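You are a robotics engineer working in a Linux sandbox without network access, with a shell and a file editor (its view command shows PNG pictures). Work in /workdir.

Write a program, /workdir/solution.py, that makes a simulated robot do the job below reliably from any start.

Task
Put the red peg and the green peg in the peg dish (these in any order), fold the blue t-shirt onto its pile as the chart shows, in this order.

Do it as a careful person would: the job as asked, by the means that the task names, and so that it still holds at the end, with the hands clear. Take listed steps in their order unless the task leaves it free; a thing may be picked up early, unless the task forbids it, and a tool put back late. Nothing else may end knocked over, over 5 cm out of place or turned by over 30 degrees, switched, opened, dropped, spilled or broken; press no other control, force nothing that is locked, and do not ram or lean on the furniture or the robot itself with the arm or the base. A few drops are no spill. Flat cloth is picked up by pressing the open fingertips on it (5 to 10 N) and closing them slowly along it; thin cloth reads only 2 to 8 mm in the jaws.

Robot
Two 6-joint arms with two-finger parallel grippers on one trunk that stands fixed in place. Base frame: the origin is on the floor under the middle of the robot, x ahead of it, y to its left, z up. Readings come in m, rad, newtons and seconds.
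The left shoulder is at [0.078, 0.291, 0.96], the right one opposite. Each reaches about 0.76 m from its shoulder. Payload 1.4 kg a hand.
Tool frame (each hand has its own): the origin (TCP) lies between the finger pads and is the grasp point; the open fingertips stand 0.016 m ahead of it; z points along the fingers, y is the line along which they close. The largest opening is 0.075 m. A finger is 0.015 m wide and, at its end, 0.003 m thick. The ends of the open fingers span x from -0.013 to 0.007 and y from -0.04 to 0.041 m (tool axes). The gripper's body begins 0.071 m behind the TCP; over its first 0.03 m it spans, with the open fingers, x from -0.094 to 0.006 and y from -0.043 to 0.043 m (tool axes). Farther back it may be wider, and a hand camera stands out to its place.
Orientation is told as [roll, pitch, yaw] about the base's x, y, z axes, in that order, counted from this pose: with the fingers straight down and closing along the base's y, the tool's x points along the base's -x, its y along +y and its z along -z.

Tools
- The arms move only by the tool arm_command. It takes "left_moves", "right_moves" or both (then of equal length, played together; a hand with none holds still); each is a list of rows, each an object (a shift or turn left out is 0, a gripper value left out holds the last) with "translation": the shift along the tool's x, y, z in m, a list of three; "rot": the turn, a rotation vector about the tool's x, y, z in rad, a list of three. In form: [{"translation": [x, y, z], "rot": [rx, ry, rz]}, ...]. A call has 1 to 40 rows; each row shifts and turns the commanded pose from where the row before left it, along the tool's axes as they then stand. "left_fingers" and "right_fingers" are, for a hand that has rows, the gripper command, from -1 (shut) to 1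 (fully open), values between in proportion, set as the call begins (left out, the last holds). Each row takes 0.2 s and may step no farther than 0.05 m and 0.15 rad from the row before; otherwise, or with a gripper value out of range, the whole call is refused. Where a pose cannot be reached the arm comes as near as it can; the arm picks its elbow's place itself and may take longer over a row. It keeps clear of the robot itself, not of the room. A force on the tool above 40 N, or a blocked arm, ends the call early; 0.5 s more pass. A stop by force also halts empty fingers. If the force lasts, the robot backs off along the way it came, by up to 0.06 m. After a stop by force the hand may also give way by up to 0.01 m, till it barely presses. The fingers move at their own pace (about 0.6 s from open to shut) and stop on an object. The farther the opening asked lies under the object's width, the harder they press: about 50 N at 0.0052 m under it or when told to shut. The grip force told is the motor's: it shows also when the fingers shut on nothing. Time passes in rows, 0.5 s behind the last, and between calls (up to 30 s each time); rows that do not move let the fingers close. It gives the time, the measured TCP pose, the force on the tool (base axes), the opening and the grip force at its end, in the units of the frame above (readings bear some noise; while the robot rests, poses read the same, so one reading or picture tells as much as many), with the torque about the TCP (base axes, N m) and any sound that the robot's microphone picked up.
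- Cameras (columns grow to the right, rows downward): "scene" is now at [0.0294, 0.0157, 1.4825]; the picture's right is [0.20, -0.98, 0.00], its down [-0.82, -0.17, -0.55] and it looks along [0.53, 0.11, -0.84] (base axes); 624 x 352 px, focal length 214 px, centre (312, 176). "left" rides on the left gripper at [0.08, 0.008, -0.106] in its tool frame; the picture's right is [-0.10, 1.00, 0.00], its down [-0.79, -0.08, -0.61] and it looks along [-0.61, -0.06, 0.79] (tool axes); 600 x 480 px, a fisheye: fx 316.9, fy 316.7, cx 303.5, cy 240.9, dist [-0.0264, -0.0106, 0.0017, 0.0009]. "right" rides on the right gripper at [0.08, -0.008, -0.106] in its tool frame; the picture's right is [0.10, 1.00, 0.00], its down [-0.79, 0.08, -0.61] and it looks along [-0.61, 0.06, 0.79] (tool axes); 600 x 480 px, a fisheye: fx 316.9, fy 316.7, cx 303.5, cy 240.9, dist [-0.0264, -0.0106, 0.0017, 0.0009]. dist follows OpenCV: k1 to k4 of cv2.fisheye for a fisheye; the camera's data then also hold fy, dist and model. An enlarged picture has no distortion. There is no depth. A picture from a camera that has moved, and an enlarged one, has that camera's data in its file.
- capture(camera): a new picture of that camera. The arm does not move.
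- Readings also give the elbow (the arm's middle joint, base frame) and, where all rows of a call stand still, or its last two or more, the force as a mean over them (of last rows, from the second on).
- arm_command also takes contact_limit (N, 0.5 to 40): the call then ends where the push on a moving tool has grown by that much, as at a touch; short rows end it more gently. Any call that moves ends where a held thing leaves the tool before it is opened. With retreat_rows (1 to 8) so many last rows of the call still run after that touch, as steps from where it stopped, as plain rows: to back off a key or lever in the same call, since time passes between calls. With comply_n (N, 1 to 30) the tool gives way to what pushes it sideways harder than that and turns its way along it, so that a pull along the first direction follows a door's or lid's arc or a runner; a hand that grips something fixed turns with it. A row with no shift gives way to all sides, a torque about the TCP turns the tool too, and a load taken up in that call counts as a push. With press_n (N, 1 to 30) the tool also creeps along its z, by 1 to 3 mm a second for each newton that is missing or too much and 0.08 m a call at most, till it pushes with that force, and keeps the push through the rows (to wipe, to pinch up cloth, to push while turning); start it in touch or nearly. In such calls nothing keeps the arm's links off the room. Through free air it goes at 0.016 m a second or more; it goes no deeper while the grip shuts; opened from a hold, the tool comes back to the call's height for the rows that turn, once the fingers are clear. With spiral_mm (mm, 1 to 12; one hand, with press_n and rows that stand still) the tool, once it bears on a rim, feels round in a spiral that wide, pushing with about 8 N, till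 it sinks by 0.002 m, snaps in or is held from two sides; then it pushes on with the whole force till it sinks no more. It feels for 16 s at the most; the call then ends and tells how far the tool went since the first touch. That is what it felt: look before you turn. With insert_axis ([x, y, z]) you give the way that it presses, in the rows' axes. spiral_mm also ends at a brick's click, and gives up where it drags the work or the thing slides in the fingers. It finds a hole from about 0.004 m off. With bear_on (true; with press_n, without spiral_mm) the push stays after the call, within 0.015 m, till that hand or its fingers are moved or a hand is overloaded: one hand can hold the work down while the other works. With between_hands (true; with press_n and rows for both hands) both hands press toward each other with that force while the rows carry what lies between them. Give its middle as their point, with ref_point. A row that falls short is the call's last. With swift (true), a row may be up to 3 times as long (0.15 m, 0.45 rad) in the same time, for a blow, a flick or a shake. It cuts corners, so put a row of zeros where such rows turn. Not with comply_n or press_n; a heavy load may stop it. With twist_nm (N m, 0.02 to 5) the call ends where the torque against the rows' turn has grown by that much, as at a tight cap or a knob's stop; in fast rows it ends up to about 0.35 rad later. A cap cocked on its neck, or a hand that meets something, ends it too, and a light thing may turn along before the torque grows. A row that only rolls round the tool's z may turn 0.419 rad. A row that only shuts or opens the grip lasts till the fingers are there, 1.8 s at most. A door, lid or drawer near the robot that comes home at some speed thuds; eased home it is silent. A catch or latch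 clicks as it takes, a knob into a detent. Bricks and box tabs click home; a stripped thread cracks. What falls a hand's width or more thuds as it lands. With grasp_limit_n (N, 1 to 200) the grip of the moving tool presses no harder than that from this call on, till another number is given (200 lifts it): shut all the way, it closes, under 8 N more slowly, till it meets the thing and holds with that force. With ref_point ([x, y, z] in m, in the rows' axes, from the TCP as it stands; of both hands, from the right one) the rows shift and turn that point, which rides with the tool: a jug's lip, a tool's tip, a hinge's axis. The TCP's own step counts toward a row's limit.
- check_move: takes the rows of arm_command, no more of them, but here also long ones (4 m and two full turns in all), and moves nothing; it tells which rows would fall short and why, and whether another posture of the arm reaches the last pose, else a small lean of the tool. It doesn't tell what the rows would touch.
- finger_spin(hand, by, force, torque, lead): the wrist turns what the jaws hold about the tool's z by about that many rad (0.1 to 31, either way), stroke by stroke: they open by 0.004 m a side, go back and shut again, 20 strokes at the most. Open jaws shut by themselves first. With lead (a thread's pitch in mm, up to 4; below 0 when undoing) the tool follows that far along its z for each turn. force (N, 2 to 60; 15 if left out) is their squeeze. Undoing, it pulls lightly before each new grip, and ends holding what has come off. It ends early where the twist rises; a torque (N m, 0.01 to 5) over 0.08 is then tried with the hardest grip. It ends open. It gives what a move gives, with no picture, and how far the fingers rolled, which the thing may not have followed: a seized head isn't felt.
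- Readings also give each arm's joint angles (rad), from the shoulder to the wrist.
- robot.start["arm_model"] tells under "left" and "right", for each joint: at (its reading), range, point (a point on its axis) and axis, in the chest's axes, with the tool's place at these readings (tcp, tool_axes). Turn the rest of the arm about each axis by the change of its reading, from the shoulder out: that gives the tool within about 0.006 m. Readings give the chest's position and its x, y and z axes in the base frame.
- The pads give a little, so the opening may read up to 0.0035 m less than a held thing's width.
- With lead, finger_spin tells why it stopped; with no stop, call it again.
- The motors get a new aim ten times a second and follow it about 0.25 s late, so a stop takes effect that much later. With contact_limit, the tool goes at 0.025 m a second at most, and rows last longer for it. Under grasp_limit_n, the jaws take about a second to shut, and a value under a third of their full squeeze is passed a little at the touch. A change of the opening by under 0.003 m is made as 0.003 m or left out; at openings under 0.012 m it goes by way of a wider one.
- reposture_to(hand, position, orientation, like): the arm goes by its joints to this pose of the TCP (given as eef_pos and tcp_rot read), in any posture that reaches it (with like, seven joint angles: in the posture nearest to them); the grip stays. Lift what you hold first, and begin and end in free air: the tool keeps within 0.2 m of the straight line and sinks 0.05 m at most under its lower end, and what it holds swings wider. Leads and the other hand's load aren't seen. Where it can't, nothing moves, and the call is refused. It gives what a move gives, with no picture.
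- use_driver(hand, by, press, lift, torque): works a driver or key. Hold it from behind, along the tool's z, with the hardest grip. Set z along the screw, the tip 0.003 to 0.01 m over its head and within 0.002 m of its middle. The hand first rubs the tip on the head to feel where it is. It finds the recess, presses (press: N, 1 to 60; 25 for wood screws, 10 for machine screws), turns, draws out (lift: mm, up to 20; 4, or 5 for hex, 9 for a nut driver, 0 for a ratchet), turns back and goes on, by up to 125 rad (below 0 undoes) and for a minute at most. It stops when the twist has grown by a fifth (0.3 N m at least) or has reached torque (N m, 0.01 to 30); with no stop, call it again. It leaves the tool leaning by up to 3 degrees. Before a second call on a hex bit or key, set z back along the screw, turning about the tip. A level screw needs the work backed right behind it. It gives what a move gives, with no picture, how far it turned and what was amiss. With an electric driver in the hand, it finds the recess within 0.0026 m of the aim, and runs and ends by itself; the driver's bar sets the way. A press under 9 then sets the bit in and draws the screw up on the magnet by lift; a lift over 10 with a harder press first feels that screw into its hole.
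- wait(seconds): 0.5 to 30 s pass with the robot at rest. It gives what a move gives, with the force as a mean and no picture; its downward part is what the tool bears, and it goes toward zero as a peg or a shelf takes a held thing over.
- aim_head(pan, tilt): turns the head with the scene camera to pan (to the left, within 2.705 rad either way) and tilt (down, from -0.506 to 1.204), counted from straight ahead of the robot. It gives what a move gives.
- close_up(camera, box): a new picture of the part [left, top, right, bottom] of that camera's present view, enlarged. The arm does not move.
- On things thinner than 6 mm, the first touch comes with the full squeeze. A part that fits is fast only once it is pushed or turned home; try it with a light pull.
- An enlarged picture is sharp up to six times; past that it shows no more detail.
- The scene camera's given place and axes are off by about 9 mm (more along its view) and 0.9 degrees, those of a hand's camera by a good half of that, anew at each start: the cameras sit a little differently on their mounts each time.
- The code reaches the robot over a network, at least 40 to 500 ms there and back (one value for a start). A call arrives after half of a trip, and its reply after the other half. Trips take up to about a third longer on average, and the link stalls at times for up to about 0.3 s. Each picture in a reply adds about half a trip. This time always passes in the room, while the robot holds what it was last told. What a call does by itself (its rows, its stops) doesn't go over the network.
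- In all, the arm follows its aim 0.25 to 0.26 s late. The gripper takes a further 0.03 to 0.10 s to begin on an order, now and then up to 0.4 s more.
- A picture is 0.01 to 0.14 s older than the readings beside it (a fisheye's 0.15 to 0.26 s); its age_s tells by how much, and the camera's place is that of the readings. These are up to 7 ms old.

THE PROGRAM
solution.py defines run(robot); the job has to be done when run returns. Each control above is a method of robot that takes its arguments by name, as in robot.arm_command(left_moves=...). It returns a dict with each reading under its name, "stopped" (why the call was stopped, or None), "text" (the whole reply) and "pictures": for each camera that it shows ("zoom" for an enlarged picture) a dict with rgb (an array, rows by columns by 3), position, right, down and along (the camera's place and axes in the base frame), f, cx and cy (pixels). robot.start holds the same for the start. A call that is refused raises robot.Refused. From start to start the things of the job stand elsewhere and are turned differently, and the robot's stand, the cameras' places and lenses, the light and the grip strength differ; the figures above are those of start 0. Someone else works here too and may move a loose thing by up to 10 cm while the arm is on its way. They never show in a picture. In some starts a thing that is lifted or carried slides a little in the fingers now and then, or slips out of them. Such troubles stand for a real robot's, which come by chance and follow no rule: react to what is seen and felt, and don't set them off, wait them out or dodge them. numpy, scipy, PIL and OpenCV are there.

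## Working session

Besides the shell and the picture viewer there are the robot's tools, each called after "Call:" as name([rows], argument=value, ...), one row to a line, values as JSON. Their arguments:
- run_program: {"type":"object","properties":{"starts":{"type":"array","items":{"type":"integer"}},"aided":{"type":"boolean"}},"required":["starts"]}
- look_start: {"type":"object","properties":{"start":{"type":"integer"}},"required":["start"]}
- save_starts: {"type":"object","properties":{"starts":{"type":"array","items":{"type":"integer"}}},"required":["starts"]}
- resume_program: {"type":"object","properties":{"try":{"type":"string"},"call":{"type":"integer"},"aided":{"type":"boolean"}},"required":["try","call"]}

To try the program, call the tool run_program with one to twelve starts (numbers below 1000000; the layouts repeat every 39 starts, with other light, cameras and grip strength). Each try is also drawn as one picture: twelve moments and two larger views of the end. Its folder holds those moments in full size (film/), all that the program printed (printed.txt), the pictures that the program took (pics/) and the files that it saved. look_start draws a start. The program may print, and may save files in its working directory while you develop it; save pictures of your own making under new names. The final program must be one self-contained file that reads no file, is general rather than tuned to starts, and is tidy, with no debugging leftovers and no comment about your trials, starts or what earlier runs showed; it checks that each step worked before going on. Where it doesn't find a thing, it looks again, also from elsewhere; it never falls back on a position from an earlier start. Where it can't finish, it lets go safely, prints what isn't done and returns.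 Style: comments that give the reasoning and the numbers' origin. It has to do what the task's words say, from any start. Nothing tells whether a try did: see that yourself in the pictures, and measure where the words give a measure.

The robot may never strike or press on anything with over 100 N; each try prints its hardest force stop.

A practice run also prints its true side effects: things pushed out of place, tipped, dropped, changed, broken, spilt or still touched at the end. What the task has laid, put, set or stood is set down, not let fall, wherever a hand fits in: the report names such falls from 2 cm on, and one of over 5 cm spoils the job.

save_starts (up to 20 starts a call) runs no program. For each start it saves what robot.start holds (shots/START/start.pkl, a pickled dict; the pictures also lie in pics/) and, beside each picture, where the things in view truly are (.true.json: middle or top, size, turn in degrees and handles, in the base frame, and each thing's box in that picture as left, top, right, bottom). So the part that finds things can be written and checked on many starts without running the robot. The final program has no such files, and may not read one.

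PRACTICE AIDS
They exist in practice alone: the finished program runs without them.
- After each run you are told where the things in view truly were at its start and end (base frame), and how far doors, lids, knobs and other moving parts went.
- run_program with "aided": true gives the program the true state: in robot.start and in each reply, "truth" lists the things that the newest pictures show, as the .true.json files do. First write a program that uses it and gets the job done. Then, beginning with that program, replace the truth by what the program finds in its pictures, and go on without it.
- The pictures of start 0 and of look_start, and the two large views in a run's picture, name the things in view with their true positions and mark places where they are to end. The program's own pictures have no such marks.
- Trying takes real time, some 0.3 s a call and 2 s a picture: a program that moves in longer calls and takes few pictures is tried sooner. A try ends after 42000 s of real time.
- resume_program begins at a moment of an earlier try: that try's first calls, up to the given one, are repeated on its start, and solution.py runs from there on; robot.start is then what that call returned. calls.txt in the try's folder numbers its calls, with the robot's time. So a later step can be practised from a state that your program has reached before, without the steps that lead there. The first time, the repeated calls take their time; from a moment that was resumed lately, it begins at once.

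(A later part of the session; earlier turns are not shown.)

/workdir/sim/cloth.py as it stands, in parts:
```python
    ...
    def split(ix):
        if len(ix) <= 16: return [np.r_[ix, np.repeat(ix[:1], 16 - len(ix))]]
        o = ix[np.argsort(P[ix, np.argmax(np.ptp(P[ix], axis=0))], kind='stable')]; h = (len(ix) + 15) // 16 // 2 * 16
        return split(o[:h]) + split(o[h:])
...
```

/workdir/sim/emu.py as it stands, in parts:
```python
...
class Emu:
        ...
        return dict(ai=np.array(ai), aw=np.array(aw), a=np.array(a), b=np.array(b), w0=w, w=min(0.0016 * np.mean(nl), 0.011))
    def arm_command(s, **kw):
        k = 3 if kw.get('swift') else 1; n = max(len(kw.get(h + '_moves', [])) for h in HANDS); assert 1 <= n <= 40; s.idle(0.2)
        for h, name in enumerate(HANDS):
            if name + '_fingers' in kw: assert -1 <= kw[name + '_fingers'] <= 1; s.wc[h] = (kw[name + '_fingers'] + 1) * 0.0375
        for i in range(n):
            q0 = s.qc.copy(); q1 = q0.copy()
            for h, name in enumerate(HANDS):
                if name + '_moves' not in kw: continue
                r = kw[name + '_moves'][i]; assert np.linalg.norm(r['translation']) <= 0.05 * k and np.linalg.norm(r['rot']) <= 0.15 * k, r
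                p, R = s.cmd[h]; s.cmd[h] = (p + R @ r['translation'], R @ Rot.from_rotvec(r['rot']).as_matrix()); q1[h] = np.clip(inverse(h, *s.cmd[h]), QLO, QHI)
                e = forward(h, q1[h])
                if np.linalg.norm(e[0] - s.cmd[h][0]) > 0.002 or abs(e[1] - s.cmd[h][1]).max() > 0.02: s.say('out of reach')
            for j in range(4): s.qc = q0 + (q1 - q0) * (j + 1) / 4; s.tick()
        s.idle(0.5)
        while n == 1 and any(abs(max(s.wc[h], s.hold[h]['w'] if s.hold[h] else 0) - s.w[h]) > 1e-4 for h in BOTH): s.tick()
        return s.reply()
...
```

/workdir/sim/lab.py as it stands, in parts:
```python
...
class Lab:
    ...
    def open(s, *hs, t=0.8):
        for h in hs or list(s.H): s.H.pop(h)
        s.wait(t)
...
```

View /workdir/view/a.png

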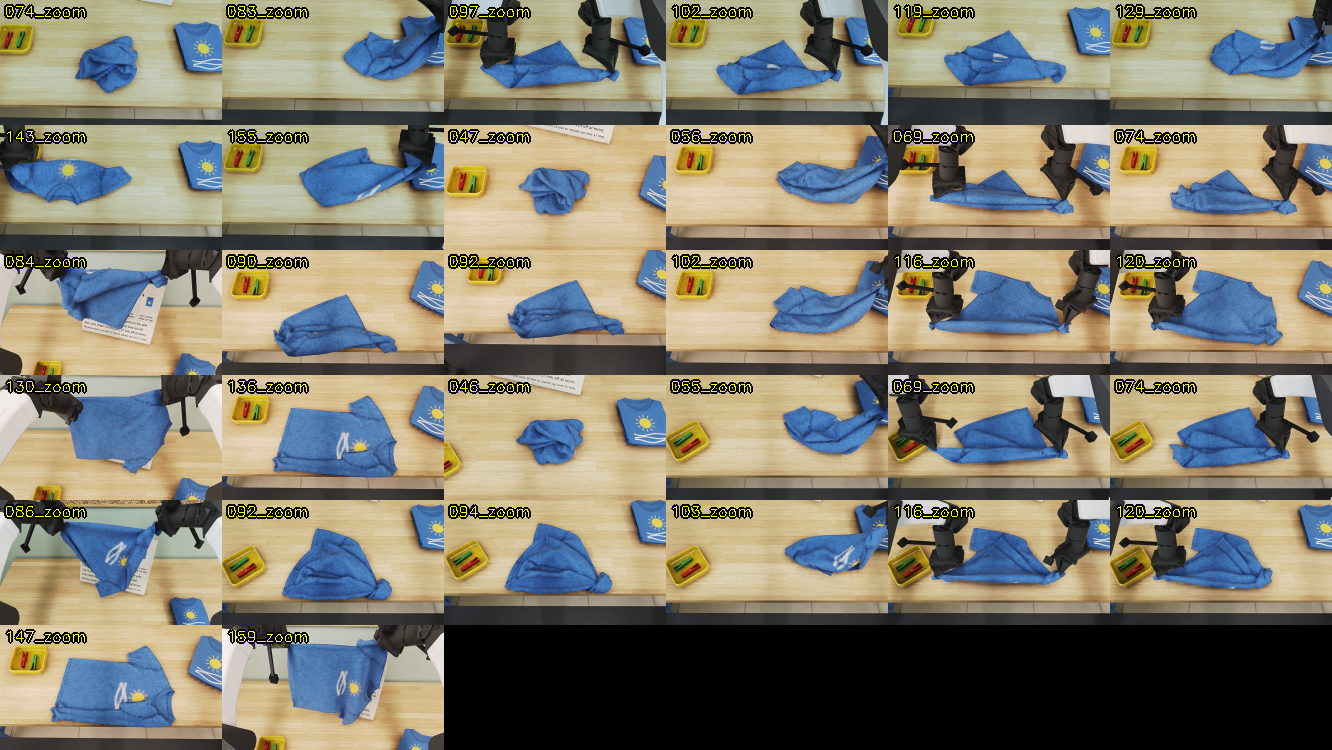

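```bash
cd /workdir && python - <<'E'
import re
for s in (2,5,13,15,19,20):
    L=open(f'runs/012_start{s}/log.txt').read().split('\n'); out=[]; last=None; on=False
    for i,l in enumerate(L):
        if '# TRUE' in l:
            on=True; m=re.search(r"'own_corners': (\[\[.*?\]\]), 'neck': (\[.*?\])",l)
            if m: last=eval(m[1])+[eval(m[2])]
        if on and '# pinch ' in l:
            m=re.search(r'pinch (\d) \[(.*?)\]',l); h=int(m[1]); p=[float(x) for x in m[2].split()]
            ws=[]; j=i
            while j<len(L) and 'fingers=-1.0' not in L[j]: j+=1
            for k in range(j,min(j+14,len(L))):
                mm=re.match(r'\s+([lr]) p=.* F=(\[.*\]) w=(.*)',L[k])
                if mm and mm[1]=='lr'[h]: ws.append(mm[3])
            d=[round(100*((c[0]-p[0])**2+(c[1]-p[1])**2+(c[2]-0.74)**2)**.5) for c in last]
            print(s,'hand',h,'cm to H H S S N',d,'w',ws[:3])
E
grep -h "t=.*cpu" runs/012_start19/log.txt | awk '{print $1,$2,$6,$7,$8,$9}' | sed -n '40,116p' | tr '\n' ';' | sed 's/arm_command//g; s/_moves//g; s/camera=//g; s/t=None//g'
```

```text
2 hand 0 cm to H H S S N [13, 7, 4, 21, 2] w ['0.0023', '0.0023', '0.0023']
2 hand 1 cm to H H S S N [6, 3, 32, 23, 41] w ['0.0026']
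2 hand 0 cm to H H S S N [33, 23, 9, 13, 6] w ['0.004', '0.0036', '0.0036']
2 hand 1 cm to H H S S N [2, 11, 37, 31, 35] w ['0.004', '0.0036', '0.0036']
2 hand 0 cm to H H S S N [41, 34, 11, 8, 1] w ['0.0026']
2 hand 1 cm to H H S S N [4, 9, 23, 24, 38] w ['0.0033', '0.003', '0.003']
2 hand 0 cm to H H S S N [29, 19, 7, 1, 15] w ['0.0033']
5 hand 0 cm to H H S S N [14, 7, 4, 22, 4] w ['0.0032', '0.0029', '0.0029']
5 hand 1 cm to H H S S N [13, 8, 25, 19, 37] w ['0.0029']
5 hand 0 cm to H H S S N [35, 33, 7, 6, 6] w ['0.0035', '0.0029', '0.0029']
5 hand 0 cm to H H S S N [16, 14, 12, 18, 22] w ['0.0035', '0.0032', '0.0032']
5 hand 1 cm to H H S S N [11, 13, 31, 25, 34] w ['0.0', '0.04', '0.04']
5 hand 1 cm to H H S S N [12, 13, 31, 25, 33] w ['0.0', '0.04', '0.04']
5 hand 1 cm to H H S S N [12, 13, 31, 25, 34] w ['0.0', '0.04', '0.04']
5 hand 1 cm to H H S S N [12, 13, 31, 25, 33] w ['0.0', '0.04', '0.04']
13 hand 0 cm to H H S S N [13, 7, 3, 22, 3] w ['0.0034', '0.0032', '0.0032']
13 hand 0 cm to H H S S N [4, 4, 24, 19, 21] w ['0.0044', '0.0042', '0.004']
13 hand 1 cm to H H S S N [39, 17, 3, 21, 10] w ['0.0042']
13 hand 0 cm to H H S S N [3, 22, 43, 16, 30] w ['0.0036', '0.0034', '0.0034']
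13 hand 1 cm to H H S S N [37, 23, 4, 35, 12] w ['0.0044', '0.0042', '0.004']
13 hand 0 cm to H H S S N [2, 13, 41, 7, 30] w ['0.0051']
13 hand 1 cm to H H S S N [44, 29, 3, 28, 11] w ['0.0044', '0.0042']
15 hand 1 cm to H H S S N [10, 17, 21, 4, 21] w ['0.0042', '0.0038', '0.0038']
15 hand 0 cm to H H S S N [25, 4, 3, 36, 19] w ['0.0034', '0.0034', '0.0034']
15 hand 0 cm to H H S S N [9, 16, 17, 30, 13] w ['0.0', '0.0399']
15 hand 1 cm to H H S S N [22, 38, 40, 4, 21] w ['0.0034', '0.0034', '0.003']
15 hand 0 cm to H H S S N [24, 3, 3, 41, 22] w ['0.0038']
15 hand 1 cm to H H S S N [24, 40, 42, 5, 23] w ['0.0038']
15 hand 0 cm to H H S S N [30, 2, 5, 49, 27] w ['0.0042', '0.0042', '0.0042']
19 hand 1 cm to H H S S N [11, 17, 21, 3, 22] w ['0.003', '0.003', '0.003']
19 hand 0 cm to H H S S N [24, 3, 3, 38, 20] w ['0.0044', '0.0041', '0.0041']
19 hand 0 cm to H H S S N [13, 10, 11, 34, 11] w ['0.0041', '0.0037', '0.0037']
19 hand 1 cm to H H S S N [22, 38, 40, 2, 22] w ['0.0052', '0.0044', '0.0044']
19 hand 0 cm to H H S S N [24, 4, 6, 38, 23] w ['0.0041', '0.0037', '0.0037']
19 hand 1 cm to H H S S N [12, 35, 11, 29, 15] w ['0.003', '0.003', '0.003']
19 hand 0 cm to H H S S N [3, 23, 33, 30, 41] w ['0.0037']
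19 hand 1 cm to H H S S N [33, 45, 22, 2, 24] w ['0.0033']
20 hand 1 cm to H H S S N [10, 16, 20, 3, 20] w ['0.0039', '0.0036', '0.0036']
20 hand 0 cm to H H S S N [22, 3, 2, 36, 16] w ['0.0039', '0.0036', '0.0036']
20 hand 0 cm to H H S S N [13, 16, 21, 30, 14] w ['0.0025', '0.0025', '0.0025']
20 hand 1 cm to H H S S N [25, 33, 35, 4, 14] w ['0.0036', '0.0036', '0.0034']
20 hand 0 cm to H H S S N [10, 0, 8, 36, 27] w ['0.0031', '0.0025', '0.0025']
20 hand 1 cm to H H S S N [6, 29, 11, 21, 12] w ['0.0028', '0.0025', '0.0025']
40  2 close_up scene box=[199,;41 t=60.1 7  right=8 right_fingers=0.07;42  2 capture right ;43 t=62.7 45  right=7 ;44 t=63.8 35  right=1 right_fingers=-1.0;45 t=66.0 55  right=7 swift=True;46  5 capture scene ;47 t=68.7 50  right=8 swift=True;48  6 close_up scene box=[191,;49 t=71.8 63  left=10 left_fingers=0.07;50  9 capture left ;51 t=74.2 53  left=6 ;52 t=76.5 61  left=1 left_fingers=-1.0;53 t=78.7 65  left=7 right=7;54 t=79.7 28  left=1 right=1;55 t=80.6 25  left=1 right=1;56 t=81.5 23  left=1 right=1;57  7 capture scene ;58 t=84.2 64  left=7 right=7;59  7 close_up scene box=[191,;60 t=85.7 57  left=2 swift=True;61 t=86.9 41  left=1 left_fingers=0.07;62 t=89.5 84  left=9 swift=True;63  8 close_up scene box=[191,;64 t=92.5 86  left=9 left_fingers=0.07;65  10 capture left ;66 t=94.7 75  left=5 ;67 t=95.8 48  left=1 left_fingers=-1.0;68 t=98.3 92  left=8 right=8;69 t=99.2 31  left=1 right=1;70 t=100.2 28  left=1 right=1;71  7 close_up scene box=[157,;72 t=103.5 96  left=11 right=11;73 t=105.1 55  left=1 left_fingers=0.07;74 t=106.2 43  left=2 right=2;75 t=108.6 19  left=8 right=8;76  2 close_up scene box=[191,;77  2 capture scene ;78  2 close_up scene box=[175,;79 t=111.7 5  right=5 right_fingers=0.07;80  3 capture right ;81 t=113.7 33  right=4 ;82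 t=114.6 33  right=1 ;83 t=116.9 95  right=1 right_fingers=-1.0;84 t=119.3 97  right=8 swift=True;85  7 capture scene ;86 t=122.2 82  right=9 swift=True;87  9 close_up scene box=[191,;88 t=125.4 108  left=10 left_fingers=0.07;89  10 capture left ;90 t=127.5 67  left=5 ;91 t=128.5 38  left=1 ;92 t=134.2 204  left=1 left_fingers=-1.0;93 t=136.6 72  left=7 right=7;94 t=137.5 26  left=1 right=1;95 t=138.6 23  left=1 right=1;96 t=139.6 24  left=1 right=1;97  6 capture scene ;98 t=142.2 64  left=7 right=7;99  7 close_up scene box=[191,;100 t=143.7 41  right=2 swift=True;101 t=144.8 26  right=1 right_fingers=0.07;102 t=146.8 39  right=6 swift=True;103  5 close_up scene box=[191,;104 t=149.9 51  right=9 right_fingers=0.07;105  6 capture right ;106 t=152.5 42  right=7 ;107 t=153.6 23  right=1 right_fingers=-1.0;108 t=156.2 62  left=8 right=8;109 t=157.1 19  left=1 right=1;110 t=158.3 19  left=1 right=1;111  6 close_up scene box=[157,;112 t=161.7 68  left=11 right=11;113 t=163.0 30  left=1 left_fingers=0.07;114 t=164.2 18  left=2 right=2;115 t=167.3 8  left=12 right=12;116  2 close_up scene box=[191,;
```

```bash
cd /workdir && diff /tmp/h_fold_foldline.py p/h_fold.py | head -120; sed -n '150,200p' sim/emu.py | cut -c1-420; cat tools/prog.py; grep -n "def box\|def boxes\|def cloth" -A12 sim/draw.py | cut -c1-260 | head -60
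```

```text
101,102c101,108
< def lay_out(body, stage, holds, widest, shift):
<     """Lift the shirt by one side and lay it down toward the robot; the face to the robot goes down.
---
> def faces_robot(body):
>     """Whether the head sees the print of the shirt that hangs between the hands."""
>     view, shares = body.scene(), np.linspace(0, 1, 100)[:, None]
>     line = body.tip(LEFT) + shares * (body.tip(RIGHT) - body.tip(LEFT))
>     pixels = view.pixels(line - np.linspace(0.03, 0.27, 70)[:, None, None] * UP)
>     columns, rows = np.moveaxis(np.clip(pixels, 0, np.array(view.blue.shape[::-1]) - 1).astype(int), -1, 0)
>     note('print share', view.sun[rows, columns].mean())  #dev
>     return view.sun[rows, columns].mean() > 0.003
104,105c110,115
<     holds tells how far from the shirt's middle line each hand has it. What hangs over beyond
<     the hands comes to lie on top.
---
> 
> def lay_out(body, table, stage, sleeve_hand, beyond):
>     """Lay the shirt down toward the robot, held by one side; the face to the robot goes down.
> 
>     If that is the print, and it is known how far each hand holds it beyond the side seam, they
>     also fold that side back over the shirt. Returns whether they did.
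107c117
<     spread = hang_out(body, stage.at(0.26), stage.along, TABLE + 0.3 + max(holds), widest)
---
>     spread = hang_out(body, stage.at(0.255), stage.along, TABLE + 0.43, 0.38)
109c119,120
<     tracks, turns = {}, {}
---
>     folding = beyond is not None and faces_robot(body)
>     fold, tracks, alongs = -FOLDED_WIDTH / 2, {}, SIDE * spread / 2 - 0.025 * SIDE[sleeve_hand]
111,117c122,144
<         # The way falls by less than 45 degrees, so that the cloth is drawn out flat.
<         way = [(0.26, 0.275 + holds[hand]), (0.23, 0.225 + holds[hand]), (-0.095, max(holds[hand] - 0.08, 0.018)), (-0.105, 0.01)]
<         tracks[hand] = [at_height(stage.at(out, SIDE[hand] * spread / 2 + shift), TABLE + TIP + height) for out, height in way]
<         turns[hand] = leaned(body.pinched[hand], -stage.out, LAY_LEAN)
<     carry(body, tracks, turns, speed=0.3)
<     look(body, 'down')  #dev
<     let_go(body, BOTH, 0.025)
---
>         hold = HALF_BODY - 0.01 + beyond[hand] if beyond else SLEEVE_HOLD if hand == sleeve_hand else HEM_HOLD
>         # The hands run ahead of the cloth at first, so that its far tips are drawn out flat.
>         way = [(0.255, 0.255 + hold), (0.23, 0.215 + hold), (-0.02, 0.07 + hold), (fold - 0.01, hold + fold + 0.01)]
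>         if not folding:
>             way.append((fold - 0.02, 0.015))
>         tracks[hand] = [at_height(stage.at(out, alongs[hand]), TABLE + TIP + height) for out, height in way]
>     carry(body, tracks, speed=0.3)
>     if folding:
>         edge, out, seen = straight_side(find_shirt(body, table, stage.middle)[1], stage.out)
>         note('far seam', (edge - stage.middle) @ stage.out, np.degrees(bearing(out) - bearing(stage.out)), 'seen', seen)  #dev
>         if seen < 0.05 or (edge - stage.middle) @ stage.out < 0.07:
>             edge, out = stage.at(0.137), stage.out
>         spots = {}
>         for hand in BOTH:
>             tip = body.tip(hand)
>             short = ((edge + np.median(body.offsets[hand], 0) - tip[:2]) @ out - FOLDED_WIDTH + beyond[hand]
>                      - NEAR_LOOP[int(hand == sleeve_hand)])
>             spots[hand], tracks[hand] = tip[:2] + short * out, [at_height(tip[:2] + 0.8 * short * out, TABLE + 0.05)]
>             note('near fold', hand, 'beyond', beyond[hand], 'short', short, 'edge', (edge - stage.middle) @ out)  #dev
>         carry(body, tracks, speed=0.15)
>         carry(body, {hand: [at_height(spot, TABLE + TIP + 0.012)] for hand, spot in spots.items()}, speed=0.15)
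>         look(body, 'down')  #dev
>     let_go(body, BOTH)
119,130c146
< 
< 
< def fold_line(cloth, out, sleeve_hand):
<     """Picks at both ends of the line on which the far side is to be folded, or None if it is not smooth."""
<     seam, out, straight = straight_side(cloth, out)
<     up = SIDE[sleeve_hand] * across(out)
<     line = seam - (HALF_BODY - FOLDED_WIDTH / 2) * out + np.arange(-0.4, 0.4, CELL)[:, None] * up
<     line = line[sample(cloth.astype(float), line) > 0.5]
<     note('fold line', len(line) * CELL, 'seam', straight)  #dev
<     if straight < 0.12 or abs(len(line) * CELL - 0.41) > 0.035:
<         return None
<     return {1 - sleeve_hand: (line[0] + 0.018 * up, bearing(out), 0.4), sleeve_hand: (line[-1] - 0.022 * up, bearing(out), 0.4)}
---
>     return folding
187,188c203,205
<     for hand in BOTH:
<         aside = -SIDE[hand] * (wide / 2 - SHOULDER_IN)
---
>     chest = points[np.abs(points @ up - (long / 2 - 0.05)) < 0.012] @ across(up)
>     for hand, edge in zip(BOTH, np.percentile(chest, [1, 99])):
>         aside = edge + SIDE[hand] * SHOULDER_IN
190c207
<         picks[hand] = (middle + aside * across(up) + (top - SHOULDER_DOWN) * up, bearing(up) - SIDE[hand] * 0.3, 0.6)
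---
>         picks[hand] = (middle + aside * across(up) + (top - SHOULDER_DOWN) * up, bearing(up) - SIDE[hand] * 0.7, 0.3)
324c341
<                 picks = fold_line(cloth, stage.out, sleeve_hand)
---
>                 picks = far_corners(cloth, stage.out, sleeve_hand)
326,327c343,344
<                 points = pinch(body, cloth, picks)
<                 lay_out(body, stage, [FOLDED_WIDTH / 2] * 2, length(points[LEFT] - points[RIGHT]) + 0.01, 0.0)
---
>                 seam, out, _ = straight_side(cloth, stage.out)
>                 beyond = {hand: np.clip((point - seam) @ out, -0.03, 0.06) for hand, point in pinch(body, cloth, picks).items()}
329c346,347
<                 sleeve_hand = take_a_side(body, table, stage)
---
>                 sleeve_hand, beyond = take_a_side(body, table, stage), None
>             if not lay_out(body, table, stage, sleeve_hand, beyond):
                k = min(W / (box[2] - box[0]), H / (box[3] - box[1])); c.update(f=c['f'] * k, cx=(c['cx'] - (box[0] + box[2]) / 2) * k + W / 2, cy=(c['cy'] - (box[1] + box[3]) / 2) * k + H / 2); t = dict(c)
            t['position'] = c['position'] + s.cerr[cam][0]
            for k in ('along', 'right', 'down'): t[k] = s.cerr[cam][1] @ c[k]
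        else:
            h = HANDS.index(cam); c0 = s.st0['pictures'][cam]; W, H = 600, 480; c = {k: v for k, v in c0.items() if k != 'rgb'}; t = dict(c)
            p0, R0 = np.array(s.st0[cam + '_eef_pos']), Rot.from_euler('xyz', s.st0[cam + '_tcp_rot']).as_matrix() @ DOWN
            for o, (p, R, _), e in ((c, forward(BOTH, s.q), (0, np.eye(3))), (t, s.true(), s.cerr[cam])):
                o['position'] = p[h] + R[h] @ (R0.T @ (c0['position'] - p0) + e[0])
                for k in ('along', 'right', 'down'): o[k] = R[h] @ e[1] @ R0.T @ c0[k]
        c['rgb'] = np.clip(cv2.GaussianBlur(s.render(t, W, H), (0, 0), 0.6) + s.rg.normal(size=(H, W, 3)) * 2, 0, 255).astype(np.uint8)
        if s.out: cv2.imwrite(f"{s.out}/{s.n:03d}_{cam if box is None else 'zoom'}.png", c['rgb'][..., ::-1])
        return c
    def capture(s, camera): s.idle(0.3); s.n += 1; r = dict(text='', stopped=None); r['pictures'] = {camera: s.picture(camera)}; r['truth'] = s.truth(); return r
    def close_up(s, camera, box): s.idle(0.3); s.n += 1; r = dict(text='', stopped=None); r['pictures'] = {'zoom': s.picture(camera, box)}; r['truth'] = s.truth(); return r
G2 = {}; prog.use(G2, 'c')
if __name__ == '__main__':
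    src = open(os.environ.get('SOL', '/workdir/solution.py')).read()
    for n in map(int, sys.argv[1:]):
        out = os.environ.get('OUT', f'/tmp/emu/{n}'); os.system(f'rm -rf {out}; mkdir -p {out}'); os.chdir(out); t = time.time()
        e = Emu(n, out, **eval(os.environ.get('EMU', '{}'))); g = {'EMU': e}; exec(compile(src, 'solution.py', 'exec'), g); g['run'](e); e.idle(1); e.capture('scene')
        log = open('log.txt').read() if os.path.exists('log.txt') else ''
        print(n, f't={e.t:.0f} awake {e.awake:.0f} calls {e.n} real {time.time() - t:.0f}', e.notes, 'pegs', [int(1000 * np.linalg.norm(p[0][:2] - e.L['dish'][:2])) for p in e.pegs], log[log.index('Traceback'):][-int(os.environ.get('TB', 400)):] if 'Traceback' in log else '', flush=True)
import glob,sys,json,numpy as np,cv2
sys.path.insert(0,'/workdir/tools')
from load import load
from sheet import sheet
np.set_printoptions(precision=3,suppress=True,linewidth=200)
def source(upto='z'): return ''.join(open(f).read() for f in sorted(glob.glob('/workdir/p/[a-z]_*.py')) if f.split('/')[-1][0]<=upto)
def use(g,upto='z'): exec(compile(source(upto),'prog','exec'),g)
def things(n): return sum((json.load(open(f'/workdir/shots/{n%39}/pics/000_{c}.true.json'))['things'] for c in ('scene','left','right')),[])
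def clear():
    out={}
    for d in sorted(glob.glob('/workdir/runs/005*')+glob.glob('/workdir/runs/009*')):
        out[int(d.split('start')[1])]=sorted(glob.glob(d+'/pics/*_scene.png'))[1]
    return out
def show(m): 
    m=m if m.ndim==3 else np.repeat(m[...,None].astype(np.uint8)*255,3,2)
    return np.ascontiguousarray(m[::-1,::-1,::-1])
26:    def cloth(s, X):
27-        X = X[:, :3].astype(float)
28-        for k in (0, 1):
29-            t = T[LAY == k]; n = np.cross(X[t[:, 1]] - X[t[:, 0]], X[t[:, 2]] - X[t[:, 0]]); N = np.zeros_like(X)
30-            for j in range(3): np.add.at(N, t[:, j], n)
31-            N /= np.linalg.norm(N, axis=1, keepdims=True) + 1e-12; N *= np.sign(np.sum(N * (s.c['position'] - X), 1))[:, None]
32-            s.add(X, t, np.c_[UV, 0.55 + 0.55 * np.clip(N @ LIGHT, -0.3, 1)], 10 + 2 * k)
33:    def box(s, c, size, R, col, step=0.03, base=2):
34-        for k in range(3):
35-            i, j = (k + 1) % 3, (k + 2) % 3; a, b = (np.linspace(-size[u] / 2, size[u] / 2, int(size[u] / step) + 2) for u in (i, j)); A, B = (g.ravel() for g in np.meshgrid(a, b, indexing='ij'))
36-            ix = np.arange(len(A)).reshape(len(a), len(b)); q = ix[:-1, :-1].ravel(); m = len(b); Tr = np.r_[np.c_[q, q + 1, q + m], np.c_[q + 1, q + m + 1, q + m]]
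37-            for g in (-1, 1):
38-                o = c + R[:, k] * g * size[k] / 2
39-                if (s.c['position'] - o) @ R[:, k] * g <= 0: continue
40-                P = o + A[:, None] * R[:, i] + B[:, None] * R[:, j]; sh = 0.62 + 0.4 * max(LIGHT @ R[:, k] * g, -0.2)
41-                if base == 10: s.add(P, Tr, np.c_[-(P - c) @ R[:, 0], 0.313 + (P - c) @ R[:, 1], np.full(len(P), sh)], 10)
42-                else: s.add(P, Tr, np.tile(np.array(col) * sh, (len(P), 1)))
43-    def image(s):
44-        o = s.o[:, :3].copy(); o[s.id == 0] = (150, 145, 130); m = s.id >= 10; u = s.o[m]
45-        o[m] = TEX[(s.id[m] - 10) // 2, np.clip(u[:, 1] * 1000, 0, 459).astype(int), np.clip(250 + u[:, 0] * 1000, 0, 499).astype(int)] * u[:, 2:3]
```

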